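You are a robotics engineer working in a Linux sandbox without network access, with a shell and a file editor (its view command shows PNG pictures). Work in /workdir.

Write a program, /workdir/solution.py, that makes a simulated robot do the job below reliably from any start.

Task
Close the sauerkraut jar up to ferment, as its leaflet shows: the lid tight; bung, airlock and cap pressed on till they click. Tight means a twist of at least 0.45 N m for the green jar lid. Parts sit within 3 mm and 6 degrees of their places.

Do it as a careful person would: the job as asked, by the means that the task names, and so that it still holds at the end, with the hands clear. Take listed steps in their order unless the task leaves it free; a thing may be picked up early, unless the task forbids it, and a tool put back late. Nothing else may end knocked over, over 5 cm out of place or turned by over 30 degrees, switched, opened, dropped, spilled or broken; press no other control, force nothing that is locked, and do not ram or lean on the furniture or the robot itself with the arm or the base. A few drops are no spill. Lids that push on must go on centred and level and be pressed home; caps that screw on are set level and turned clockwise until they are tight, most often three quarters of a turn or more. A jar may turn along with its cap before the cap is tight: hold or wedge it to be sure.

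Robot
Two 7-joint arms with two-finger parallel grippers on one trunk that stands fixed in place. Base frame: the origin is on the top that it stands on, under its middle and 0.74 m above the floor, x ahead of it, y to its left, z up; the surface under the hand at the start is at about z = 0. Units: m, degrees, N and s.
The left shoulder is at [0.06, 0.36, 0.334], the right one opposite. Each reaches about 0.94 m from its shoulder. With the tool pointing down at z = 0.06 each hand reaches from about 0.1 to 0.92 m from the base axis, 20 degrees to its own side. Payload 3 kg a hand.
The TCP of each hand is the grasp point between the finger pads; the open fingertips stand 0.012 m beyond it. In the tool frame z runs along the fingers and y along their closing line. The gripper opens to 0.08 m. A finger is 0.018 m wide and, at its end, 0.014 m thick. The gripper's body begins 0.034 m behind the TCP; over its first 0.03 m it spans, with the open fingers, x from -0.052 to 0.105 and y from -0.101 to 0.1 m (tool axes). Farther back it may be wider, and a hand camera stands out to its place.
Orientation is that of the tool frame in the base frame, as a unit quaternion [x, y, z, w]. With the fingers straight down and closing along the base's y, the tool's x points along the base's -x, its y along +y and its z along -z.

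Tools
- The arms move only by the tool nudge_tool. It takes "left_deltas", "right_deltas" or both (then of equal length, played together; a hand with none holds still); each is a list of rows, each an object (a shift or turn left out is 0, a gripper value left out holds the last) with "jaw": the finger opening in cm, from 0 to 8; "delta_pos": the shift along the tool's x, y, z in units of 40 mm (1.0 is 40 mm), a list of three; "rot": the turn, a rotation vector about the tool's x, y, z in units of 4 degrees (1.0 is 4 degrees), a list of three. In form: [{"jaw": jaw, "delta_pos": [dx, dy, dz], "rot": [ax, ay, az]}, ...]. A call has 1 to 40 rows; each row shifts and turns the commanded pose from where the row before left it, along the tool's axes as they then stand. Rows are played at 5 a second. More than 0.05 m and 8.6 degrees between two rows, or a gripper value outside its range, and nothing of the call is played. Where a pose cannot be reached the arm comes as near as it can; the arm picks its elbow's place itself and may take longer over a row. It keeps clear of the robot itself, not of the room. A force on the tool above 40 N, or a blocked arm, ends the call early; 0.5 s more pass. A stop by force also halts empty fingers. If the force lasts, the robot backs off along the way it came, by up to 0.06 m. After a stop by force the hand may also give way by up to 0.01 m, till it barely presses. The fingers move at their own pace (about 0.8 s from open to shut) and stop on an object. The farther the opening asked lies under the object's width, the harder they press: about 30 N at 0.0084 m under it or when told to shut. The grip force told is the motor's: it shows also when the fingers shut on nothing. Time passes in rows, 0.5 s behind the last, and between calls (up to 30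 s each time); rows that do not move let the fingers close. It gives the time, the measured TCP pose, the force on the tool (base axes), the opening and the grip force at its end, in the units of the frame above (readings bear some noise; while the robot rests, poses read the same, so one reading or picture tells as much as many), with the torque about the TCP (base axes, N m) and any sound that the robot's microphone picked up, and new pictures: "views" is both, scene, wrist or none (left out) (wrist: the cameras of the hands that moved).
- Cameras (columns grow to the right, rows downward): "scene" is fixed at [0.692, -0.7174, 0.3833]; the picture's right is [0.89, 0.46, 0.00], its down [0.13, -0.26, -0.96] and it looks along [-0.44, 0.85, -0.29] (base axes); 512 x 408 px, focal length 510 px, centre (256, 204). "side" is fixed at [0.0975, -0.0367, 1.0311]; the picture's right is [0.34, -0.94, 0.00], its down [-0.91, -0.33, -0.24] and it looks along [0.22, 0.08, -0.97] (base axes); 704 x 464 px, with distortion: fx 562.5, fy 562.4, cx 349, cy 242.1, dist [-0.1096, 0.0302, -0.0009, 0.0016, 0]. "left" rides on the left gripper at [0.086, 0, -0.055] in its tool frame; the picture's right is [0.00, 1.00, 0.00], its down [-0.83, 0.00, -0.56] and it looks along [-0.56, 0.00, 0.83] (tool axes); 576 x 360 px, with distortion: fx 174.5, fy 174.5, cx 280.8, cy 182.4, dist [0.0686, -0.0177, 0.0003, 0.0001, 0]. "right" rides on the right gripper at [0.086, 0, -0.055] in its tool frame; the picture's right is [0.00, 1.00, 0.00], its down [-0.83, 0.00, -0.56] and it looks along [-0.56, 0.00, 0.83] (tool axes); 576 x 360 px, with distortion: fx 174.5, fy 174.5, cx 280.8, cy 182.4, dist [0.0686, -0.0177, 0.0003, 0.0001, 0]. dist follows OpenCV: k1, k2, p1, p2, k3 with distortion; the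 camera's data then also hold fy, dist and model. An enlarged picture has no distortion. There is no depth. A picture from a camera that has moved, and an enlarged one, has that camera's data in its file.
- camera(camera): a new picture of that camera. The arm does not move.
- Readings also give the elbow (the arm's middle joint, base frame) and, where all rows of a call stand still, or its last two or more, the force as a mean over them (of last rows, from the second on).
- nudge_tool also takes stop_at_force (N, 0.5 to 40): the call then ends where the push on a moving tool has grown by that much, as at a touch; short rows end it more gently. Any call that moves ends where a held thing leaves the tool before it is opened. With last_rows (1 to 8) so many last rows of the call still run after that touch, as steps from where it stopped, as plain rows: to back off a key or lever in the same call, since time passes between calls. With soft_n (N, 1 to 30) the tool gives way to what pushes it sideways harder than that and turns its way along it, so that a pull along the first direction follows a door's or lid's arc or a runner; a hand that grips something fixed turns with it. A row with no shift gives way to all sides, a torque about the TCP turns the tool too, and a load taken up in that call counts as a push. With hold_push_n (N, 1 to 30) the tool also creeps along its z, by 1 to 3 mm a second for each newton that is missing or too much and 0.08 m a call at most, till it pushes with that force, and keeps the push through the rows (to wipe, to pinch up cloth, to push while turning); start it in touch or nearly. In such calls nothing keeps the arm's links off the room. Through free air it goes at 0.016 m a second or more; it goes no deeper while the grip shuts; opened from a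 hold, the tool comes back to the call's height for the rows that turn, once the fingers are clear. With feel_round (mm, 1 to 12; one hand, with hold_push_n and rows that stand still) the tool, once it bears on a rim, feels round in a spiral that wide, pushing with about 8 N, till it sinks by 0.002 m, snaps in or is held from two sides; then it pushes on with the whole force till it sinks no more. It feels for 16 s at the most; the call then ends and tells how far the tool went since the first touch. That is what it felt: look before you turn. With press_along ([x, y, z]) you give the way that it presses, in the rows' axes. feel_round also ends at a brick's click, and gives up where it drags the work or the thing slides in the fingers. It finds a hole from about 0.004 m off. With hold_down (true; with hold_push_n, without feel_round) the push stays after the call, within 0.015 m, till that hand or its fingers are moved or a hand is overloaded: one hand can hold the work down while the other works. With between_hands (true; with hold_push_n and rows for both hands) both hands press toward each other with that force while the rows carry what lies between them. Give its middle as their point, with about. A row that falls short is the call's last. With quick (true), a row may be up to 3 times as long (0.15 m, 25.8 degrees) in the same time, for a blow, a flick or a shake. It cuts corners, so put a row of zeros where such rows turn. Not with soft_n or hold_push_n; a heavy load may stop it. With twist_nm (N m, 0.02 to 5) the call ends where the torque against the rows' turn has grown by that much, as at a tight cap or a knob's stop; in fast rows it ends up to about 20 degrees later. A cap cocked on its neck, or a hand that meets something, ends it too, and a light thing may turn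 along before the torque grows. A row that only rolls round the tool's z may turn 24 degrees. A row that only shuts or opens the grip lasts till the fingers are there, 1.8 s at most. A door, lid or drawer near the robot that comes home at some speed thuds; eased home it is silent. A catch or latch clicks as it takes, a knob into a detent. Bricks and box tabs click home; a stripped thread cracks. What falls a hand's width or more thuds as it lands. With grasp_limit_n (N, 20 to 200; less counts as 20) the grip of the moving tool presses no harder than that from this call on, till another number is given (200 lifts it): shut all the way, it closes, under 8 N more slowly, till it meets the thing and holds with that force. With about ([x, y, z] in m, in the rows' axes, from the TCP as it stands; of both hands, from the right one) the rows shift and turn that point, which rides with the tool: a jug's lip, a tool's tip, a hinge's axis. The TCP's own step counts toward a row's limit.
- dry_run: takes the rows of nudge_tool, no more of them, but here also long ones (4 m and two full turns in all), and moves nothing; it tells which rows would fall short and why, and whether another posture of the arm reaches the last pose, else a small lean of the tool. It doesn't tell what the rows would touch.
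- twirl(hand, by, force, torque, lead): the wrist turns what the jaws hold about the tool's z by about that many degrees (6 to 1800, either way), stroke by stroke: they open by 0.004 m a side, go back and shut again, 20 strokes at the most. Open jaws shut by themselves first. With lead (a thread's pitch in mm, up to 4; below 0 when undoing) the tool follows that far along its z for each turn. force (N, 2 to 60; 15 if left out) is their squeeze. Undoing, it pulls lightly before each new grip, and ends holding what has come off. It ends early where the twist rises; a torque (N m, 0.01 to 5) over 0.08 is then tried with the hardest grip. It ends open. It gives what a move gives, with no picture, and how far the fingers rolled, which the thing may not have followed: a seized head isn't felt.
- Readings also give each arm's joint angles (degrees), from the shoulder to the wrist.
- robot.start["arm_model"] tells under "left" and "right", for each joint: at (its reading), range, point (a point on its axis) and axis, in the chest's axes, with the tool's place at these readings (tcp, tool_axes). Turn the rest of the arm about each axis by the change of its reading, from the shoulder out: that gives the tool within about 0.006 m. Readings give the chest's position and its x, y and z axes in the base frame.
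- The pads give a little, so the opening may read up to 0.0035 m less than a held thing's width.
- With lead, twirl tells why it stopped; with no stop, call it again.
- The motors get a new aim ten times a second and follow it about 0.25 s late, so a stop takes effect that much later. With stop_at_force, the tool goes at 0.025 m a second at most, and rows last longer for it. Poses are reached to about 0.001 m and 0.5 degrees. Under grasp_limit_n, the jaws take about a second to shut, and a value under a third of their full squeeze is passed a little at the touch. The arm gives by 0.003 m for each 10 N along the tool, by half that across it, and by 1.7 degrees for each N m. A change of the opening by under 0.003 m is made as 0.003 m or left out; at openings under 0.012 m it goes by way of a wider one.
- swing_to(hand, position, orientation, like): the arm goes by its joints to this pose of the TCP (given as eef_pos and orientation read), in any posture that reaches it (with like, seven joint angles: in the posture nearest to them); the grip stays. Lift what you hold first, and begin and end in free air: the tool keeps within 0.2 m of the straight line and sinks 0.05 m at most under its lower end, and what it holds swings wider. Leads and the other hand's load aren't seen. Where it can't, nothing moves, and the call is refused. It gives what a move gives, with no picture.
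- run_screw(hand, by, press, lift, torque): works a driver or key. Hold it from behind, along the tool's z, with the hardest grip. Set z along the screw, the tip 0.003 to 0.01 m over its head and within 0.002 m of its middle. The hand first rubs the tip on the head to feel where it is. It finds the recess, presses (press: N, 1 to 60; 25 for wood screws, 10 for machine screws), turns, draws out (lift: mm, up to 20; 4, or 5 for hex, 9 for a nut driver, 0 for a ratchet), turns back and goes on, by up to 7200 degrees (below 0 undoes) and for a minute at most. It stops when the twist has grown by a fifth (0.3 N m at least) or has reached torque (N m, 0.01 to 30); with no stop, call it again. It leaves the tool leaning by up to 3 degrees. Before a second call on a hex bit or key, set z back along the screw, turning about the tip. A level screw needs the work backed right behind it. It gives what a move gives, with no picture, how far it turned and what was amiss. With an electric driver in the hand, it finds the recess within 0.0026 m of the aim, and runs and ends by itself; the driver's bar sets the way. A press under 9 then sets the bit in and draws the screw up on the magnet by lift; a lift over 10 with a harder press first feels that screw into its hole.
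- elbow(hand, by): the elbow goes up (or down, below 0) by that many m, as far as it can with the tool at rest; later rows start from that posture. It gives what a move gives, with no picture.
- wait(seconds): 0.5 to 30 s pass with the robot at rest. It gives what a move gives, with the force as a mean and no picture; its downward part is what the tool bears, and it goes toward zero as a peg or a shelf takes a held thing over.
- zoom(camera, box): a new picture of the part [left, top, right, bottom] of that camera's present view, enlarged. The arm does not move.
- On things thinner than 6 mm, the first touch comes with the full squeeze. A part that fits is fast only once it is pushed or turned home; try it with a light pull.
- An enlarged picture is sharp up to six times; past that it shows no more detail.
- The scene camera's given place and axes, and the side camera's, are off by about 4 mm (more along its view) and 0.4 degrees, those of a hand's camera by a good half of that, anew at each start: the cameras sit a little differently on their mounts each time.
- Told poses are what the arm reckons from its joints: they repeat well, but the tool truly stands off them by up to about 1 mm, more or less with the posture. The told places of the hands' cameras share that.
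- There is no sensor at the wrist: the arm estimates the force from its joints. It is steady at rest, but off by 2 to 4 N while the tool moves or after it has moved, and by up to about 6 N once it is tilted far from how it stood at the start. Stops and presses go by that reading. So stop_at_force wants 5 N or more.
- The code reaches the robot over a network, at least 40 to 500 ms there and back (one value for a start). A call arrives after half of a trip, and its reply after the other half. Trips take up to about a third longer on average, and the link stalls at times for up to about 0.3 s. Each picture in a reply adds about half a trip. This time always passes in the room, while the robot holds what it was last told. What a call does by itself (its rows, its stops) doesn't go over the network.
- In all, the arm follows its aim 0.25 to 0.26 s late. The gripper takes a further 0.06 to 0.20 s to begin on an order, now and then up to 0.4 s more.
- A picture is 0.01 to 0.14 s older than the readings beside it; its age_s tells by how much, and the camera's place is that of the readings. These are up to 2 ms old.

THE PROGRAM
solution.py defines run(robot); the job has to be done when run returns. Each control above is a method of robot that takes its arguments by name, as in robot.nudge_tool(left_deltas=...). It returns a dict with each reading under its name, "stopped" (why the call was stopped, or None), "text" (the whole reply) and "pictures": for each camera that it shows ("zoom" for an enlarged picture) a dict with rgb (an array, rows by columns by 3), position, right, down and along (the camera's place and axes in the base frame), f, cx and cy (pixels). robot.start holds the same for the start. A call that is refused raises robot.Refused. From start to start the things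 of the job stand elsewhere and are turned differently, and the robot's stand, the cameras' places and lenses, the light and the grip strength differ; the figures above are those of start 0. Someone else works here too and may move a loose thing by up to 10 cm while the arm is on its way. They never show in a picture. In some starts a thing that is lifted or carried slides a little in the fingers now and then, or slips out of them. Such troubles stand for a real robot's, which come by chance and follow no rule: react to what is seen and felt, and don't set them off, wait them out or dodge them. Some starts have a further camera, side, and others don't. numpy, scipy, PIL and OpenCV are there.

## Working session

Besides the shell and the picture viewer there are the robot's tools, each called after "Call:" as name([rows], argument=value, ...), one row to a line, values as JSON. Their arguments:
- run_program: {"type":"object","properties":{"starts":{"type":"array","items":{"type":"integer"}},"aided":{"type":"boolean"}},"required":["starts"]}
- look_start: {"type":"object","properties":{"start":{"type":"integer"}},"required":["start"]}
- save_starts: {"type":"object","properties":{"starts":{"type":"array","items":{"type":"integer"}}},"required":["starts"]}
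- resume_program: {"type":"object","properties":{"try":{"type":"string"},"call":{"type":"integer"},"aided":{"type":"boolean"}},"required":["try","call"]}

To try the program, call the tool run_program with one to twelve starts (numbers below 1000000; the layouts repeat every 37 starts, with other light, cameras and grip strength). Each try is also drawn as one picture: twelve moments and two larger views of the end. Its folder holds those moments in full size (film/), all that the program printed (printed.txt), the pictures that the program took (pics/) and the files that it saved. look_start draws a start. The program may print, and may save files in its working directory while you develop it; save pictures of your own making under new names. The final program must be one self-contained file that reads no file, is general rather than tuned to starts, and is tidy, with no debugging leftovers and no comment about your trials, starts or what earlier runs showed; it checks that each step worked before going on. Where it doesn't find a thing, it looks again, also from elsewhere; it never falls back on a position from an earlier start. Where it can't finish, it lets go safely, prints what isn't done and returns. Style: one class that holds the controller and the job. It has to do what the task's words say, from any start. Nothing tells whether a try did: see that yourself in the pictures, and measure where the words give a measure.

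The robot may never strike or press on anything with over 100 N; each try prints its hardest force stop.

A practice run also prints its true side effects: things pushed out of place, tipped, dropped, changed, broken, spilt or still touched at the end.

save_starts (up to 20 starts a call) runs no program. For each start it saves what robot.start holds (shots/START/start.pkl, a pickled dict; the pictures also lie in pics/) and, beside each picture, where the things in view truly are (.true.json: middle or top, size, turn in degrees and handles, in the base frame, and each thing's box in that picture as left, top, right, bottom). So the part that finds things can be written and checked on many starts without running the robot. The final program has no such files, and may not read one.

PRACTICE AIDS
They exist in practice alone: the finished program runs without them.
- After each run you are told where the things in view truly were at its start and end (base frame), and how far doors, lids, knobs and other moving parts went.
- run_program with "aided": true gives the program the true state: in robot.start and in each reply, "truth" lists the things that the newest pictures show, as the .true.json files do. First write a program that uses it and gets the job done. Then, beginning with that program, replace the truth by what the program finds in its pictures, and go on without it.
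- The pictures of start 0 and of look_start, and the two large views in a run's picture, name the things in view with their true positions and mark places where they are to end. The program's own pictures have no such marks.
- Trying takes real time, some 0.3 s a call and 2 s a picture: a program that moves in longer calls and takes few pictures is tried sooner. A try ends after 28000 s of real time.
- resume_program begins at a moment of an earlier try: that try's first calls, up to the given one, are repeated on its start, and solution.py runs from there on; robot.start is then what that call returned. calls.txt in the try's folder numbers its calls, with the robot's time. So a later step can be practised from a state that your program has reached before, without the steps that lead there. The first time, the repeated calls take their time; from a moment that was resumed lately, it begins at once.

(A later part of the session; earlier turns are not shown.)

```bash
cd /workdir; wc -l src/*.py; cat mk.sh; cat src/g_job.py
```

```text
   73 src/a_head.py
  121 src/b_arm.py
  142 src/c_shapes.py
  171 src/d_see.py
  289 src/e_move.py
  235 src/f_find.py
  496 src/g_job.py
 1527 total
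#!/bin/bash
# mk.sh [extra dev files]: builds solution.py
cd /workdir; cat src/[a-z]_*.py "$@" > solution.py; python -c "import ast;ast.parse(open('solution.py').read())"

    # ----- Taking a part -----

    def seat(self, name, above=0):
        step = STEPS[name]
        return self.poses[step.host] @ shift(Z * (step.seat + above))

    def off_seat(self, name):
        """How far a part is beside its seat and above it, and how much it leans."""
        pose = np.linalg.inv(self.seat(name)) @ self.placed()[name]
        return np.hypot(*pose[:2, 3]), pose[2, 3], angle_between(pose[:3, 2], Z)

    def stack_top(self):
        return max(self.poses[name][2, 3] + SHAPES[name].height for name in self.stack)

    def clear_height(self, name):
        """How far over its seat a part just clears the jar and all that is on it."""
        return self.stack_top() + 0.004 - self.seat(name)[2, 3]

    def ways_to_hold(self, name, pose, grips, opening):
        """The tool poses of grips all round a part's axis, and what their lack of room costs."""
        heading = np.degrees(np.arctan2(pose[1, 2], pose[0, 2]))
        frame = shift(pose[:3, 3]) @ turn(Z, heading) @ turn(Y, angle_between(pose[:3, 2], Z))
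        tools = frame @ SPINS @ grips[:, None]
        spheres = hand_spheres(opening)
        room = (tools[..., 2, :3] @ spheres[:, :3].T + tools[..., 2, 3:] - spheres[:, 3]).min(-1)
        free = (room > 0) & (tools[..., 2, 2] < 0.1)
        room[~free] = -1
        room[free] = self.hand_room(tools[free], opening, (name,))
        return tools, np.where(room > 0.0003, 0.002 / (np.abs(room) + 0.001), np.inf)

    def grip_options(self, name, pose, goal):
        """For each hold, tilt and hand, the grip that has most room at a pose and at a goal."""
        reach = {hand: 12 * np.linalg.norm(pose[:3, 3] - SHOULDER[hand]) for hand in HANDS}
        for hold in STEPS[name].holds:
            grips, tilts, costs = grips_on(name, *hold)
            width = hold[1]
            puts, put_costs = self.ways_to_hold(name, goal, grips, width + 0.005)
            put_costs = np.maximum(put_costs, self.ways_to_hold(name, goal, grips, width)[1])
            for play, extra in ((0.012, 0), (0.005, 0.7)):
                opening = min(width + play, 0.08)
                takes, take_costs = self.ways_to_hold(name, pose, grips, opening)
                totals = costs + extra + take_costs.min(1) + put_costs.min(1) / 3
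                for tilt in np.unique(tilts[np.isfinite(totals)]):
                    best = np.where(tilts == tilt, totals, np.inf).argmin()
                    for hand in HANDS:
                        yield SimpleNamespace(
                            hand=hand, width=width, opening=opening, rank=totals[best] + reach[hand],
                            cost=costs[best] + extra + reach[hand], takes=takes[best], puts=puts[best],
                            take_costs=take_costs[best], put_costs=put_costs[best] / 3)

    def choose_grip(self, name, pose, goal, rise):
        """The best grip with which a hand can take a part and bring it down to a goal, or None."""
        choices = []
        for grip in sorted(self.grip_options(name, pose, goal), key=lambda option: option.rank):
            if len(choices) == 8 or any(choice.cost < grip.rank + 2 for choice in choices):
                break
            try:
                taking, spin, grip.joints = self.best_posture(
                    grip.hand, shift([Z * 0.07, Z * 0]) @ grip.takes[:, None], grip.take_costs, PARKED)
                putting, _, _ = self.best_posture(
                    grip.hand, shift([Z * rise, Z * 0]) @ grip.puts[:, None], grip.put_costs, PARKED)
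            except self.Trouble:
                continue
            grip.cost += taking + putting
            grip.pose = np.linalg.inv(pose) @ grip.takes[spin]
            choices.append(grip)
        return min(choices, key=lambda choice: choice.cost, default=None)

    def seating_grip(self, name, pose):
        loose = STEPS[name].loose
        return self.choose_grip(name, pose, self.seat(name, loose),
                                self.clear_height(name) + 0.025 - loose)

    def take(self, name, grip, tries):
        """Looks at a part once more, grips it and lifts it, for so many tries at its seat."""
        hand = grip.hand
        self.park(OTHER[hand])
        if self.hand_room(arm_frames(hand, grip.joints)[0, 7], 0.08) < 0.012:
            self.set_jaws(hand, grip.opening)
        self.swing(hand, grip.joints)
        pose = self.look_at(hand, name, [self.poses[name]], (3, 3, 2, 3, 3, 3))
        if pose is None:
            raise self.Trouble(f'the {name} is not where it was')
        self.note(name, pose)
        tool = pose @ grip.pose
        if self.hand_room(tool, grip.opening, (name,)) < -0.002:
            raise self.Trouble(f'there is no room for the fingers at the {name}')
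        self.set_jaws(hand, grip.opening)
        for height in (0.035, 0):
            if self.glide(hand, shift(Z * height) @ tool, 0.004, stop_at_force=7):
                break
        if np.linalg.norm(self.tool(hand)[:3, 3] - tool[:3, 3]) > 0.003:
            raise self.Trouble(f'the fingers met something on their way to the {name}')
        self.set_jaws(hand, grip.width - STEPS[name].squeeze)
        if not self.holds(hand, grip.width):
            self.set_jaws(hand, grip.opening)
            raise self.Trouble(f'the fingers did not close on the {name}')
        self.hand = hand
        self.load = SimpleNamespace(hand=hand, name=name, pose=np.linalg.inv(grip.pose),
                                    width=grip.width, tries_left=tries)
        del self.poses[name]
        self.lift(hand, 0.07)

    def free_rests(self, name):
        """Poses at which a part can be let go just over open table, to stand or to lie.

        One that stands on its head need only be turned till it falls onto its side."""
        shape, now = SHAPES[name], self.placed()[name]
        x, y = grid(np.arange(0.3, 0.53, 0.02), np.arange(-0.42, 0.47, 0.02))
        spots = np.c_[x, y, 0 * x + BOARD / 2]
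        room = np.min([distance(SHAPES[other], local(pose, spots))
                       for other, pose in self.poses.items() if other != name], 0)
        merits = np.minimum(room, 0.11) - np.linalg.norm(spots - now[:3, 3], axis=1) / 8
        merits[room < shape.reach + 0.01] = -np.inf
        ways = list(SPINS[::3] @ turn(Y, 105 if now[2, 2] < -0.9 else 90))
        ways += [np.eye(4)] * int(shape.rests[0][0] < 1)
        for _ in range(3):
            spot = spots[merits.argmax()]
            if np.isfinite(merits.max()):
                for pose in shift(spot) @ ways @ shift(-shape.middle):
                    yield shift(Z * (DROP - underside(name, pose))) @ pose
            merits[np.linalg.norm(spots - spot, axis=1) < 0.09] = -np.inf

    def lay_anew(self, name):
        """Lays a part elsewhere, so that it can be gripped the way that its seat needs."""
        plans = []
        for rest in self.free_rests(name):
            first = self.choose_grip(name, self.poses[name], rest, 0.05)
            second = first and self.seating_grip(name, shift(Z * -DROP) @ rest)
            if second:
                plans.append((first.cost + second.cost, first, rest))
        if not plans:
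            raise self.Trouble(f'the {name} cannot be gripped as it lies')
        plans.sort(key=lambda plan: plan[0])
        self.take(name, plans[0][1], 0)
        self.put_down([rest for _, _, rest in plans])

    def pick(self, name):
        for _ in range(3):
            self.inspect(name)
            grip = self.seating_grip(name, self.poses[name])
            if grip:
                if grip.pose[2, 0] > BLIND:
                    self.hover(grip.hand)
                    self.check_host(grip.hand, STEPS[name].host)
                return self.take(name, grip, 3)
            self.lay_anew(name)
        raise self.Trouble(f'the {name} does not stay as it is laid')

    # ----- Putting it on -----

    def holding(self, goal):
        """The tool pose, turned as little as can be, that puts the load's axis on a goal's."""
        tool = self.tool(self.load.hand)
        held = tool @ self.load.pose
        return shift(goal[:3, 3]) @ swivel(held[:3, 2], goal[:3, 2]) @ shift(-held[:3, 3]) @ tool

    def carry_over(self, goal, rise):
        """Brings the load to that far above a goal, in a posture from which it can go down."""
        hand, name = self.load.hand, self.load.name
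        tools, costs = self.ways_to_hold(name, shift(Z * 0.004) @ goal,
                                         np.linalg.inv(self.load.pose)[None], self.load.width + 0.005)
        tracks = shift([Z * (rise - 0.004), Z * -0.004]) @ tools[0, :, None]
        self.swing(hand, self.best_posture(hand, tracks, costs[0])[2])

    def check_load(self):
        """Measures how the part sits between the fingers; it may have slid or swung in them."""
        hand, name = self.load.hand, self.load.name
        tool = self.tool(hand)
        squash = (self.opening(hand) + 0.0013) / self.load.width if name == 'bung' else 1
        frame = tool @ np.diag([1, squash, 1, 1])
        drop, swing = grid(np.arange(0, 0.018, 0.0035), (0, -12, 12))
        slides = shift(np.outer(drop, -tool[2, :3] * [1, 0, 1])) @ turn(Y, swing)
        pose = self.look_at(hand, name, frame @ slides @ self.load.pose, (3, 1, 3, 2, 8, 2))
        if pose is None:
            raise self.Trouble(f'the {name} does not sit right in the fingers')
        self.load.pose = (np.linalg.inv(tool) @ pose @ np.linalg.inv(frame @ self.load.pose)
                          @ tool @ self.load.pose)

    def check_host(self, hand, host):
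        """Measures the thing that a part goes on; looks for the jar if it has been moved."""
        lean = 2 if host == 'body' else 0.3
        pose = self.look_at(hand, host, [self.poses[host]], (5, 5, 1.5, lean, lean, lean))
        if pose is None:
            self.shunned[hand].append(self.joints(hand))
            self.find_again([other for other in self.stack if SHAPES[other].radius > 0.03][-1])
            raise self.Trouble('the jar is not where it was')
        self.note(host, pose)

    def set_on(self, name):
        """Lines the load up over its seat, lowers it and lets it go.

        A push fit is lowered till it rests on its seat. Any other part is let go a hair above,
        since a bump would make what lies in the jar slide."""
        hand, step, clear = self.load.hand, STEPS[name], self.clear_height(name)
        lowest = -0.004 if step.press_jaws else step.loose + 0.0018
        self.carry_over(self.seat(name, step.loose), clear + 0.025 - step.loose)
        for offset in [0 * X, 0 * X, *ring(0.0013, 0, 4)[:, 0]]:
            self.check_load()
            if np.linalg.inv(self.load.pose)[2, 0] < BLIND + 0.1:
                self.check_host(hand, step.host)
            for _ in range(2):
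                if self.glide(hand, self.holding(shift(offset) @ self.seat(name, clear)), 0.004,
                              stop_at_force=7) and self.off_seat(name)[1] > clear + 0.002:
                    raise self.Trouble(f'the {name} met something over the jar')
            touched = self.glide(hand, self.holding(shift(offset) @ self.seat(name, lowest)), 0.0018,
                                 stop_at_force=6)
            if step.press_jaws and not touched:
                raise self.Trouble(f'the {name} finds no seat')
            if not touched or self.off_seat(name)[1] < step.loose + 0.0028:
                self.stack.append(name)
                return self.let_go()
            self.glide(hand, self.holding(self.seat(name, clear + 0.025)), 0.006)
        raise self.Trouble(f'the {name} does not go down to its seat')

    def put_down(self, rests=None):
        """Lays the load on the table, at the first of the rests that the arm can bring it to."""
        hand, name = self.load.hand, self.load.name
        held = self.placed()[name]
        for rest in rests or sorted(self.free_rests(name),
                                    key=lambda rest: angle_between(rest[:3, 2], held[:3, 2])):
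            try:
                self.carry_over(rest, 0.05)
            except self.Trouble:
                if not self.load or self.reading['stopped']:
                    raise
                continue
            tool = self.holding(rest)
            depth = min(DROP + 0.002, self.hand_room(tool, self.load.width + 0.007) - 0.001)
            self.glide(hand, shift(Z * -depth) @ tool, 0.002, stop_at_force=6)
            self.let_go()
            self.poses[name][2, 3] -= underside(name, self.poses[name])
            return
        raise self.Trouble(f'there is no place to lay the {name} down')

    def let_go(self):
        hand, name = self.load.hand, self.load.name
        self.poses[name], width = self.placed()[name], self.load.width
        self.load = None
        self.set_jaws(hand, width + 0.007)
        self.lift(hand, 0.06)
        self.set_jaws(hand, 0.08)

    # ----- Pressing it home -----

    def upright(self, hand, point):
        """The tool pose at a point, pointing down and rolled as it is now."""
        tool = self.tool(hand)
        return shift(point) @ swivel(tool[:3, 2], -Z) @ shift(-tool[:3, 3]) @ tool

    def posture_over(self, hand, point):
        """A posture, with the hand pointing down, from which it can come down to a point."""
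        tracks = shift([point + Z * 0.055, point]) @ (SPINS @ POINTING_DOWN)[:, None]
        return self.best_posture(hand, tracks, np.zeros(len(tracks)))[2]

    def hover(self, hand):
        """Brings a hand, pointing down, over the jar and all that is on it."""
        top, tool = np.array([*self.poses['jar'][:2, 3], self.stack_top()]), self.tool(hand)
        if tool[2, 2] < -0.99 and np.linalg.norm(tool[:3, 3] - top - Z * 0.055) < 0.05:
            self.glide(hand, self.upright(hand, top + Z * 0.055))
        else:
            self.park(OTHER[hand])
            self.swing(hand, self.posture_over(hand, top))

    def seen_on_seat(self, hand, name):
        """Measures a part on the jar and its host, if need be from several sides."""
        self.hover(hand)
        roll = 60 * np.sign(self.roll_left(hand).sum())
        base = 'lid' if 'bung' in self.stack else 'jar'
        for _ in range(3):
            self.check_host(hand, STEPS[name].host if name == 'bell' else base)
            guesses = [self.seat(name, above) for above in (0, STEPS[name].loose)]
            slack = (4, 4, 0.5, 4, 4, 4) if name == 'bell' else (3, 3, 3, 4, 4, 4)
            pose = self.look_at(hand, name, guesses + [self.poses[name]], slack)
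            if pose is not None:
                self.poses[name] = pose
                return True
            self.roll(hand, roll)
        return False

    def sits_well(self, hand, name):
        """Whether a part that has been set on is where it has to be, or can be pressed there."""
        if not self.seen_on_seat(hand, name):
            return False
        beside, above, lean = self.off_seat(name)
        if name == 'bell':
            return above < 0.005
        if STEPS[name].press_jaws:
            return beside < 0.004 and lean < 15 and above < STEPS[name].loose + 0.004
        if name == 'lid':
            return beside < 0.0025 and lean < 6 and above < 0.01
        return beside < 0.005 and lean < 5 and above < 0.003

    def press(self, hand, name):
        """Presses a part home with both fingertips on its top."""
        top = carry(self.poses[name], Z[None] * SHAPES[name].height)[0] + 0.012 * Z
        self.set_jaws(hand, STEPS[name].press_jaws)
        self.glide(hand, self.upright(hand, top + 0.004 * Z), 0.008, stop_at_force=8)
        self.glide(hand, self.upright(hand, top - 0.003 * Z), 0.001)
        self.bear_on(hand, 27 if name == 'seal' else 35)
        foot = self.tool(hand)[2, 3] - 0.012 - SHAPES[name].height
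        self.glide(hand, shift(Z * 0.012) @ self.tool(hand), 0.003)
        self.lift(hand, 0.04)
        self.set_jaws(hand, 0.08)
        if not self.clicked and (name != 'seal' or foot > self.seat(name)[2, 3] + 0.002):
            raise self.Trouble(f'the {name} does not go home')

    def shove(self, hand, name, middle, off):
        """Shoves a part in the jar to the middle by closing the fingers loosely round it."""
        width, (x, y, _) = STEPS[name].holds[0, 1], off @ self.tool(hand)[:3, :3]
        roll, (back, ahead) = np.degrees(np.arctan2(y, x)) % 180 - 90, self.roll_left(hand)
        self.roll(hand, roll + 180 * (roll < back) - 180 * (roll > ahead))
        self.set_jaws(hand, width + 0.011)
        for height in (0.025, 0.003, 0.003):
            self.glide(hand, self.upright(hand, middle + height * Z), 0.004, stop_at_force=7)
        self.set_jaws(hand, width + 0.0004)
        self.set_jaws(hand, width + 0.008)

    def draw_bell(self, hand, middle, off):
        """Draws the bell toward the middle of the tube that it hangs on, with one fingertip."""
        off = off * min(1, 0.004 / np.linalg.norm(off))
        fingertip = self.tool(hand)[:3, :3] @ [0, self.opening(hand) / 2 + 0.007, 0.012]
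        touch = middle + off / 2 - fingertip
        self.glide(hand, self.upright(hand, touch + 0.03 * Z))
        self.glide(hand, self.upright(hand, touch + 0.014 * Z), 0.004, stop_at_force=7)
        self.glide(hand, self.upright(hand, touch - 0.002 * Z), 0.0012, stop_at_force=5)
        if self.tool(hand)[2, 3] < touch[2] + 0.003:
            self.glide(hand, shift(Z * -0.001) @ self.tool(hand))
            self.glide(hand, shift(-off) @ self.tool(hand), 0.001)
        self.glide(hand, shift(Z * 0.015) @ self.tool(hand), 0.002)

    def centre(self, hand, name):
        """Brings a part that lies loose on its seat to the middle."""
        height = SHAPES[name].height
        for limit in np.linspace(0.0018 if name == 'bell' else 0.0012, 0.0026, 5):
            middle = self.seat(name, height)[:3, 3]
            off = (carry(self.poses[name], Z[None] * height)[0] - middle) * [1, 1, 0]
            if np.linalg.norm(off) < limit:
                return
            if name == 'bell':
                self.draw_bell(hand, middle, off)
            else:
                self.shove(hand, name, middle, off)
            self.lift(hand, 0.04)
            self.set_jaws(hand, 0.08)
            if not self.seen_on_seat(hand, name):
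                break
        raise self.Trouble(f'the {name} does not stay in the middle')

    # ----- The lid -----

    def roll(self, hand, degrees, lead=0):
        """Turns the tool about its z, along which it goes by lead a turn; tells how far it turned."""
        halfway, count = self.tool(hand) @ turn(Z, degrees / 2), int(abs(degrees) / 12) + 1
        step = degrees / count
        self.play(hand, [{'rot': [0, 0, step / 4], 'delta_pos': [0, 0, lead * step / 14.4]}] * count)
        return degrees / 2 + turn_of(np.linalg.inv(halfway) @ self.tool(hand))[2]

    def roll_left(self, hand):
        """How far the wrist can still turn counter-clockwise and clockwise."""
        return np.sort((ROLL_RANGE - self.joints(hand)[6]) * JOINT_SIGN[hand][6])

    def grip_lid(self, hand, stroke):
        """Takes the lid by its knob, with the wrist turned back for a stroke of so many degrees.

        The arm takes up a fresh posture for it, since the elbow wanders as the wrist rolls."""
        knob = self.poses['lid'][:3, 3] + KNOB * Z
        joints = self.posture_over(hand, knob)
        joints[6] = np.clip(EASY_POSTURE[6] - JOINT_SIGN[hand][6] * stroke / 2, *ROLL_RANGE)
        self.swing(hand, joints)
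        self.glide(hand, self.upright(hand, knob + 0.02 * Z))
        self.glide(hand, self.upright(hand, knob), 0.004, stop_at_force=7)
        self.set_jaws(hand, 0)
        if not self.holds(hand, STEPS['lid'].holds[0, 1]):
            raise self.Trouble('the fingers did not close on the lid')

    def leave_lid(self, hand):
        """Lets the lid go and looks how high it stands."""
        self.glide(hand, shift(Z * self.force(hand)[2] * 0.00025) @ self.tool(hand), 0.003)
        self.poses['lid'] = self.seat('lid', PITCH * self.thread_left / 360)
        self.note('lid', shift([*self.tool(hand)[:2, 3], self.poses['lid'][2, 3]]))
        self.set_jaws(hand, 0.08)
        self.lift(hand, 0.05)
        if not self.seen_on_seat(hand, 'lid'):
            raise self.Trouble('the lid is not on the jar')
        return self.off_seat('lid')[1]

    def run_down(self, hand, push):
        """Turns the held lid down its thread, as far as the wrist goes; tells if it is at the end.

        The push keeps the jar from rocking, and from turning along on the table."""
        self.bear_on(hand, push)
        stroke = min(self.thread_left, self.roll_left(hand)[1])
        if stroke > 2:
            self.thread_left -= self.roll(hand, stroke, PITCH)
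        return self.thread_left < 4 and not self.reading['stopped']

    def twist_tight(self, hand, push):
        """Turns the held lid on in small steps; tells whether the twist is surely enough.

        The push is doubled once the twist rises. Single readings of the twist are rough, so
        the fewer there are, the more their mean has to pass what is needed."""
        twists = []
        for _ in range(40):
            load = (2 * push, 0.8) if twists else (push, 2)
            if len(twists) == 14 or self.roll_left(hand)[1] < -4 or self.lean_on(hand, *load):
                break
            twists.append(self.twist(hand))
            if np.mean(twists[-3:]) < TIGHT / 2:
                twists = []
            if any(np.mean(twists[-count:]) > TIGHT + 0.3 / np.sqrt(count)
                   for count in range(2, len(twists) + 1)):
                return True
        return False

    def screw_on(self, hand):
        for push in (12, 13, 13, 14, 15, 15):
            self.grip_lid(hand, self.thread_left + 90)
            tight = self.run_down(hand, push - 1) and self.twist_tight(hand, push)
            height = self.leave_lid(hand)
            if tight and height < 0.002:
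                return
            self.thread_left = np.clip(self.thread_left, *np.maximum(
                (height + np.array([-0.002, 0.003])) / PITCH * 360, 0))
        raise self.Trouble('the lid does not get tight')

    # ----- The job -----

    def add(self, name):
        """Does what is still to do for a part, whether it is loose, in the hand or on its seat."""
        if name not in self.stack:
            if self.load and not self.load.tries_left:
                self.put_down()
            if not self.load:
                self.pick(name)
            self.load.tries_left -= 1
            self.clicked, self.thread_left = False, THREAD
            self.set_on(name)
        if not self.sits_well(self.hand, name) and not self.clicked and self.thread_left >= THREAD:
            self.stack.remove(name)
            raise self.Trouble(f'the {name} does not sit right')
        if name == 'lid':
            self.screw_on(self.hand)
        elif STEPS[name].press_jaws:
            self.press(self.hand, name)
        else:
            self.centre(self.hand, name)
        self.poses[name] = shift(self.seat(name)[:3, 3])

    def back_off(self):
        """After a mishap: lets go of all but the load, and lifts the hands clear."""
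        for hand in HANDS:
            empty = not self.load or self.load.hand != hand
            self.shunned[hand].append(self.joints(hand))
            if empty and self.reading[f'{hand}_grip_force'] > 3:
                self.set_jaws(hand, self.opening(hand) + 0.008)
            if self.travel_room(hand, self.joints(hand)[None])[0] < 0.015:
                self.lift(hand, 0.07)
            if empty and self.opening(hand) < 0.075:
                self.set_jaws(hand, 0.08)

    def persist(self, tries, action, *arguments):
        """Tries an action several times; gives None once it has worked, else what went wrong."""
        self.shunned, mishap = {hand: [] for hand in HANDS}, None
        for _ in range(tries):
            try:
                if mishap:
                    self.back_off()
                return action(*arguments)
            except (self.Trouble, self.robot.Refused, ValueError, cv2.error) as trouble:
                mishap = trouble
        return mishap

    def withdraw(self):
        """Lays down what is still held and takes both hands away."""
        if self.load:
            self.put_down()
        for hand in HANDS:
            self.park(hand)

    def run(self):
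        to_do = list(STEPS)
        mishap = self.persist(2, self.survey)
        while to_do and not mishap:
            mishap = self.persist(8, self.add, to_do[0])
            to_do = to_do[not mishap:]
        if mishap:
            print(f'Not done: {", ".join(to_do)}; {mishap}.')
            self.persist(2, self.back_off)
        if self.persist(4, self.withdraw):
            print('The hands could not be taken away.')


def run(robot):
    Fermenter(robot).run()
```

```bash
cd /workdir; cat src/a_head.py src/e_move.py; cat dev/exp.py
```

```text
"""Closes a sauerkraut jar up to ferment, in the order that its leaflet shows.

The things are found with the hand cameras, by fitting their known shapes to the edges in the
pictures. Grips and arm postures are chosen against a model of all that stands on the table.
Poses are 4 x 4 matrices in the base frame; a part's z axis points up when it is in its place.
Lengths are in metres, except in the tables of shapes (mm); angles are in degrees.
"""
from types import SimpleNamespace

import cv2
import numpy as np
from scipy.sparse.csgraph import dijkstra
from scipy.spatial import ConvexHull
from scipy.spatial.distance import cdist
from scipy.spatial.transform import Rotation

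X, Y, Z = np.eye(3)


def unit(vector):
    return vector / (np.linalg.norm(vector, axis=-1, keepdims=True) + 1e-12)


def shift(offset):
    """The pose, or stack of poses, that shifts by offset."""
    offset = np.asarray(offset, float)
    pose = np.tile(np.eye(4), offset.shape[:-1] + (1, 1))
    pose[..., :3, 3] = offset
    return pose


def turn(axis, degrees):
    """The pose, or stack of poses, that turns about axis."""
    vector = np.radians(np.asarray(degrees, float))[..., None] * axis
    pose = shift(np.zeros_like(vector))
    pose[..., :3, :3] = Rotation.from_rotvec(vector.reshape(-1, 3)).as_matrix().reshape(
        vector.shape + (3,))
    return pose


def turn_of(pose):
    """A pose's rotation vector in degrees."""
    return Rotation.from_matrix(pose[..., :3, :3]).as_rotvec(degrees=True)


def angle_between(first, second):
    return np.degrees(np.arccos(np.clip((unit(first) * unit(second)).sum(-1), -1, 1)))


def swivel(first, second):
    """The smallest turn that takes one direction to another."""
    return turn(unit(np.cross(first, second) + 1e-9 * X), angle_between(first, second))


def carry(pose, points):
    """Points given in a pose's frame, in the frame that the pose is given in."""
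    return points @ np.swapaxes(pose[..., :3, :3], -1, -2) + pose[..., None, :3, 3]


def local(pose, points):
    return (points - pose[:3, 3]) @ np.linalg.inv(pose[:3, :3]).T


def grid(*values):
    """All combinations of the values, as one flat array for each."""
    return [column.ravel() for column in np.meshgrid(*values, indexing='ij')]


def beads(start, end, count):
    """A row of spheres (x, y, z, radius) in mm."""
    return list(np.linspace(start, end, count))


class Fermenter:
    """The controller and the job."""

    class Trouble(Exception):
        """A step did not work."""

    def __init__(self, robot):
        self.robot = robot
        self.reading = robot.start
        self.lens = dict(robot.start['pictures'])
        self.camera = {hand: CAMERA for hand in HANDS}
        self.wood = {}
        self.poses = {}
        self.stack = []
        self.load = None
        self.hand = None
        self.shunned = {hand: [] for hand in HANDS}
        self.unseen_height = 0.27
        self.settled = True
        self.clicked = False
        self.thread_left = THREAD
        self.random = np.random.default_rng(0)

    # ----- Readings and plain moves -----

    def call(self, control, **arguments):
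        self.reading = getattr(self.robot, control)(**arguments)
        self.settled = control == 'wait'
        self.clicked |= any(sound in self.reading['text'] for sound in ('snap', 'click'))
        if self.load and not self.holds(self.load.hand, self.load.width):
            self.lose_load()
        return self.reading

    def holds(self, hand, width):
        """Whether the fingers press on something of about this width."""
        return (-0.01 < self.opening(hand) - width < 0.003 and self.opening(hand) > 0.003
                and self.reading[f'{hand}_grip_force'] > 3)

    def lose_load(self):
        """Notes that the load has fallen: onto its seat if it hung over it, else onto the table."""
        name, pose = self.load.name, self.placed()[self.load.name]
        if self.off_seat(name)[0] < 0.01:
            self.poses[name] = self.seat(name, STEPS[name].loose)
            self.stack.append(name)
        else:
            self.poses[name] = shift(Z * (BOARD / 2 - underside(name, pose))) @ pose
        self.load = None
        raise self.Trouble(f'the {name} has slipped out of the fingers')

    def tool(self, hand):
        pose = shift(self.reading[f'{hand}_eef_pos'])
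        pose[:3, :3] = Rotation.from_quat(self.reading[f'{hand}_orientation']).as_matrix()
        return pose

    def joints(self, hand):
        return np.array(self.reading[f'{hand}_joint angles'])

    def opening(self, hand):
        return self.reading[f'{hand}_opening']

    def force(self, hand):
        return np.array(self.reading[f'{hand}_ft_force'])

    def twist(self, hand):
        return self.reading[f'{hand}_torque'][2]

    def play(self, hand, rows, **options):
        """Plays rows till their end or a stop; tells whether they were stopped."""
        for first in range(0, len(rows), 40):
            if self.call('nudge_tool', **{f'{hand}_deltas': rows[first:first + 40]},
                         **options)['stopped']:
                return True
        return False

    def rows_to(self, hand, target, step):
        way = np.linalg.inv(self.tool(hand)) @ target
        offset, rotation = way[:3, 3], turn_of(way)
        count = int(max(np.linalg.norm(offset) / step, np.linalg.norm(rotation) / 6)) + 1
        turns = Rotation.from_rotvec(np.outer(np.arange(count), rotation / count), degrees=True)
        return [{'delta_pos': (part / count / 0.04).tolist(), 'rot': (rotation / count / 4).tolist()}
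                for part in turns.inv().apply(offset)]

    def glide(self, hand, target, step=0.015, **options):
        """Moves the tool along a straight line; tells whether it was stopped."""
        return self.play(hand, self.rows_to(hand, target, step), **options)

    def set_jaws(self, hand, opening):
        for _ in range(2):
            if not self.play(hand, [{'jaw': float(np.clip(opening * 100, 0, 8))}]):
                return

    def lift(self, hand, height):
        self.glide(hand, shift(Z * height) @ self.tool(hand))

    def lean_on(self, hand, newtons, roll=0):
        """One small step toward a push of so many newtons straight down; tells if it was stopped.

        The arm sags outward under the load, which would tip the jar. So the step leans toward
        the shoulder, and gives way to what pushes it sideways. A roll follows the lid's thread."""
        force, tool = self.force(hand), self.tool(hand)
        inward = unit((SHOULDER[hand] - tool[:3, 3]) * [1, 1, 0])
        depth = np.clip((newtons - force[2]) * 0.00015, -0.003, 0.0025)
        step = depth * (0.2 * inward - Z) + force * [0.00006, 0.00006, 0] - PITCH * roll / 360 * Z
        row = {'delta_pos': (step @ tool[:3, :3] / 0.08).tolist(), 'rot': [0, 0, roll / 8]}
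        return self.play(hand, [row, row])

    def bear_on(self, hand, newtons):
        """Pushes down in small steps till the push is that hard, or something clicks home."""
        for _ in range(20):
            if self.clicked or self.force(hand)[2] > newtons - 2 or self.lean_on(hand, newtons):
                return

    # ----- Room to move in -----

    def gap(self, points, skip=()):
        """How far points are from the table and the things on it."""
        gap = points[..., 2] - self.unseen_height
        low = points[..., 2] < 0.4
        nearest, points = gap[low], points[low]
        for name, pose in self.poses.items():
            if name not in skip:
                nearest = np.minimum(nearest, distance(SHAPES[name], local(pose, points)))
        gap[low] = nearest
        return gap

    def hand_room(self, tools, opening, skip=()):
        spheres = hand_spheres(opening)
        return (self.gap(carry(tools, spheres[:, :3]), skip) - spheres[:, 3]).min(-1)

    def arm_room(self, hand, frames, other_joints=None, leeway=0):
        """How far an arm keeps from the things and from the robot itself.

        A swing has to keep well away from the arm's own column; straight moves have some leeway."""
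        def between(middles, radii, spheres):
            gaps = cdist(middles.reshape(-1, 3), spheres[:, :3]) - spheres[:, 3]
            return (gaps.min(1).reshape(len(middles), -1) - radii).min(1)

        middles, radii = arm_spheres(frames)
        other = OTHER[hand]
        other_frames = arm_frames(other, self.joints(other) if other_joints is None else other_joints)
        other_middles, other_radii = arm_spheres(other_frames)
        fingers = hand_spheres(self.opening(other))[:-len(PALM)]
        others = np.vstack([MAST, COLUMN + [*SHOULDER[other], 0]]
                           + [np.c_[points, other_radii] for points in other_middles]
                           + [np.c_[carry(tool, fingers[:, :3]), fingers[:, 3]]
                              for tool in other_frames[:, 7]])
        limbs = slice(3, -len(PALM))
        shoulder = np.linalg.norm(carry(frames[:, 1], BULGES)[:, :, None] - middles[:, None, 7:], axis=-1)
        return np.min([
            (self.gap(middles[:, limbs]) - radii[limbs]).min(1),
            between(middles, radii, others),
            between(middles[:, 3:], radii[3:], COLUMN + [*SHOULDER[hand], -leeway]),
            (shoulder - BULGE_RADIUS + leeway - radii[7:]).min((1, 2))], 0)

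    def travel_room(self, hand, joints):
        frames = arm_frames(hand, joints)
        room = np.min([self.arm_room(hand, frames), frames[:, 7, 2, 3] - 0.06,
                       self.hand_room(frames[:, 7], self.opening(hand))], 0)
        if self.load and self.load.hand == hand:
            rings = ring(*SHAPES[self.load.name].profile.T)
            points = carry(frames[:, 7] @ self.load.pose, rings.reshape(-1, 3))
            room = np.minimum(room, self.gap(points).min(-1))
        return room

    def best_posture(self, hand, tracks, costs, other_joints=None):
        """The cheapest of the tracks of tool poses that the arm can follow, clear of everything.

        Gives its cost, its index and the posture at its first pose."""
        index = np.flatnonzero(np.isfinite(costs))
        last_joint = np.arange(JOINT_LOW[6] + 9, JOINT_HIGH[6] - 6, 6.0)
        first = arm_postures(hand, tracks[index, :1], last_joint).reshape(-1, 7)
        index = np.repeat(index, 4 * len(last_joint))
        costs = costs[index] + np.nan_to_num(np.abs(first - self.joints(hand)).max(1)) / 150
        costs += sum(3 * (np.abs(first - joints).max(1) < 25) for joints in self.shunned[hand])
        ranks = costs + strain(first)
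        order = np.argsort(ranks)[:np.isfinite(ranks).sum()]
        for begin in range(0, min(len(order), 1500), 150):
            tried = order[begin:begin + 150]
            joints, worst = first[tried], 0
            for tools, leeway in zip(np.swapaxes(tracks[index[tried]], 0, 1), (0, 0.03)):
                joints, miss = follow(hand, joints, tools)
                room = self.arm_room(hand, arm_frames(hand, joints), other_joints, leeway)
                here = (strain(joints) + (np.abs(joints - first[tried]).max(1) / 60) ** 2
                        + 0.008 / (np.abs(room) + 0.004))
                worst = np.maximum(worst, np.where((room > 0) & (miss < 0.001), here, np.inf))
            totals = costs[tried] + worst
            if np.isfinite(totals).any():
                best = tried[totals.argmin()]
                return totals.min(), index[best], first[best]
        raise self.Trouble(f'the {hand} arm has no posture for this')

    def route(self, hand, goal):
        """Postures between which the arm can swing clear of everything, the goal last."""
        def spare(postures):
            margins = at_ends + 0.0002 * cdist(postures, [start, goal])
            return self.travel_room(hand, postures) - np.minimum(margins.min(1), 0.012)

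        start = self.joints(hand)
        at_ends = self.travel_room(hand, np.array([start, goal])) - 0.003
        stops = np.linspace(start, goal, 5)
        tools = shift(np.outer([0.04, 0.1, 0.2], Z))[:, None] @ arm_frames(hand, stops)[:, 7]
        raised = arm_postures(hand, tools, stops[:, 6])
        raised = raised[np.abs(raised - stops[:, None]).max(-1) < 70]
        for spread in (8, 20, 40, 30) if at_ends[1] > -0.003 else ():
            loose = np.repeat(np.vstack([stops, raised]), 3, 0)
            nodes = np.vstack([raised, loose + self.random.normal(0, spread, loose.shape)])
            nodes = nodes[((nodes > JOINT_LOW + 4) & (nodes < JOINT_HIGH - 8)).all(1)]
            nodes = np.vstack([start, goal, nodes[spare(nodes) > 0.01]])
            lengths, free = cdist(nodes, nodes) + 30, set()
            for _ in range(150):
                before = dijkstra(lengths, indices=0, return_predecessors=True)[1]
                if before[1] < 0:
                    break
                path = [1]
                while path[0]:
                    path.insert(0, before[path[0]])
                for leg in sorted(set(zip(path, path[1:])) - free):
                    ends = nodes[list(leg)]
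                    steps = np.linspace(*ends, int(np.ptp(ends, axis=0).max() / 2) + 2)
                    if spare(steps).min() < 0:
                        lengths[leg] = lengths[leg[::-1]] = 0
                        break
                    free.add(leg)
                else:
                    return nodes[path[1:]]
        self.shunned[hand].append(goal)
        raise self.Trouble(f'the {hand} arm has no free way')

    def swing(self, hand, goal):
        """Goes to a posture by the joints, in shorter legs where a long one is refused."""
        stops, stride = list(self.route(hand, goal)), 70
        for _ in range(60):
            way = stops[0] - self.joints(hand)
            legs = int(np.abs(way).max() / stride) + 1
            joints = self.joints(hand) + way / legs
            tool = arm_frames(hand, joints)[0, 7]
            try:
                self.call('swing_to', hand=hand, position=tool[:3, 3].tolist(),
                          orientation=Rotation.from_matrix(tool[:3, :3]).as_quat().tolist(),
                          like=joints.tolist())
            except self.robot.Refused:
                stride = np.abs(way / legs).max() / 2.2
                if stride < 4:
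                    break
                continue
            if self.reading['stopped']:
                raise self.Trouble(self.reading['stopped'])
            stops = stops[legs == 1:]
            if not stops:
                return
        self.shunned[hand].append(goal)
        raise self.Trouble(f'the {hand} arm does not swing there')

    def park(self, hand):
        if np.abs(self.joints(hand) - PARKED).max() > 10:
            self.swing(hand, PARKED)

    # ----- Pictures -----

    def eye(self, hand):
        return self.tool(hand) @ self.camera[hand]

    def picture(self, hand, middle, radius):
        """An enlarged picture of what lies within radius of a point."""
        if not self.settled:
            self.call('wait', seconds=0.5)
        lens, eye = self.lens[hand], self.eye(hand)
        size = np.array(lens['rgb'].shape[1::-1])
        points = local(eye, middle) + radius * np.array([X, -X, Y, -Y, Z, -Z])
        rays = np.clip(points[:, :2] / np.maximum(points[:, 2:], 0.01), -1.5, 1.5)
        bend = np.polyval([*lens['dist'][1::-1], 1], np.minimum((rays ** 2).sum(1), 2))
        pixels = np.clip(lens['f'] * rays * bend[:, None] + [lens['cx'], lens['cy']], 0, size)
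        half = size / 2 * np.clip((np.ptp(pixels, axis=0) / size).max(), 1 / 6, 1)
        centre = np.clip((pixels.min(0) + pixels.max(0)) / 2, half, size - half)
        box = [int(round(value)) for value in (*(centre - half), *(centre + half))]
        shot = self.robot.zoom(camera=hand, box=box)['pictures']['zoom']
        return self.view(hand, shot)

    def stand_back(self, hand, middle, span, heights, headings, slants=(5, 22, 38), skip=()):
        """Brings a camera to where it has a free view of a point from about this far."""
        heading, height, slant, far = grid(headings, heights, slants, (1, 1.3))
        sights = shift(middle) @ turn(Z, heading) @ turn(Y, height - 90) @ shift(np.outer(far * span, Z))
        tools = sights @ POINTING_DOWN @ turn(Y, slant) @ shift(-CAMERA[:3, 3])
        line = middle + np.linspace(0.1, 0.8, 12)[:, None] * (sights[:, None, :3, 3] - middle)
        hidden = np.clip(1 - self.gap(line, skip).min(1) / 0.02, 0, 3)
        costs = np.where(self.hand_room(tools, self.opening(hand)) > 0.02, 2 * hidden + 3 * far, np.inf)
        self.park(OTHER[hand])
        self.swing(hand, self.best_posture(hand, tools[:, None], costs)[2])

def MAIN(s):
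    s.survey()
    for k in ('guard','weight','seal'):
        if s.persist(8,s.add,k): return
    s.screw_on=lambda h: None
    if s.persist(8,s.add,'lid'): return
    hand=s.hand; s.poses['lid']=s.seat('lid',0.0075)
    def rel():
        s.robot.camera(camera='scene'); T=s.robot.truth; return T[NAMES['jar']]['yaw']-T[NAMES['lid']]['yaw'],T[NAMES['lid']]['yaw'],np.subtract(T[NAMES['guard']]['centre'],T[NAMES['jar']]['centre'])[:2]*1000
    s.yaws=lambda: ''
    oc=s.call; hits=[]
    def call(control,**a):
        r=oc(control,**a)
        if r['stopped'] and 'limit' in r['stopped']: hits.append((sys._getframe(3).f_code.co_name,int(r['stopped'].split('limit at ')[1].split()[0])))
        return r
    s.call=call
    rel0=rel()[0]
    s.grip_lid(hand,600); s.run_down(hand,11); s.leave_lid(hand)
    s.grip_lid(hand,300); s.thread_left-=25; s.run_down(hand,11); s.leave_lid(hand)
    s.grip_lid(hand,0); first=s.random.integers(4)+int(rel0)
    for k in range(16):
        var=(k+first)%4
        s.glide(hand, shift(Z * max(s.force(hand)[2],0) * 0.00025) @ s.tool(hand), 0.003); base=np.array([*s.tool(hand)[:2,3],s.seat('lid')[2,3]+0.0004])
        s.play(hand,[{'jaw':6.6}],grasp_limit_n=20 if var==3 else 200); s.glide(hand,s.upright(hand,base+0.042*Z))
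        s.roll(hand,s.roll_left(hand).mean()+s.random.uniform(-40,0))
        if var in (0,3): s.glide(hand,s.upright(hand,base+0.0375*Z),0.004); s.set_jaws(hand,0)
        else:
            if var==1: s.set_jaws(hand,0.055)
            s.glide(hand,s.upright(hand,base+0.0355*Z),0.004); s.glide(hand,s.upright(hand,base+0.0325*Z),0.001)
            if var==1: s.set_jaws(hand,0)
        r,ly,_=rel(); s.thread_left=(rel0+180-r+180)%360-180; tl=s.thread_left; T=s.tool(hand)
        ga=(np.degrees(np.arctan2(T[1,1],T[0,1]))-ly)%180; op=s.opening(hand); gf=s.reading[hand+'_grip_force']
        hits.clear(); s.run_down(hand,12); z0=s.tool(hand)[2,3]; ok=s.twist_tight(hand,13); z1=s.tool(hand)[2,3]; n=len(s.tw)
        r,_,g=rel(); end=(r-rel0-180+180)%360-180
        s.bear_on(hand,20); s.roll(hand,-20-s.random.uniform(0,15),PITCH)
        s.log('@ var',var,'ga %.0f op %.1f gf %.0f tl %.0f'%(ga,op*1000,gf,tl),ok,'n',n,'end %.0f'%end,'slip %.1f'%((z0-z1)*1000),'g',g,hits)
    s.play(hand,[{'jaw':8}],grasp_limit_n=200); s.lift(hand,0.05)
```

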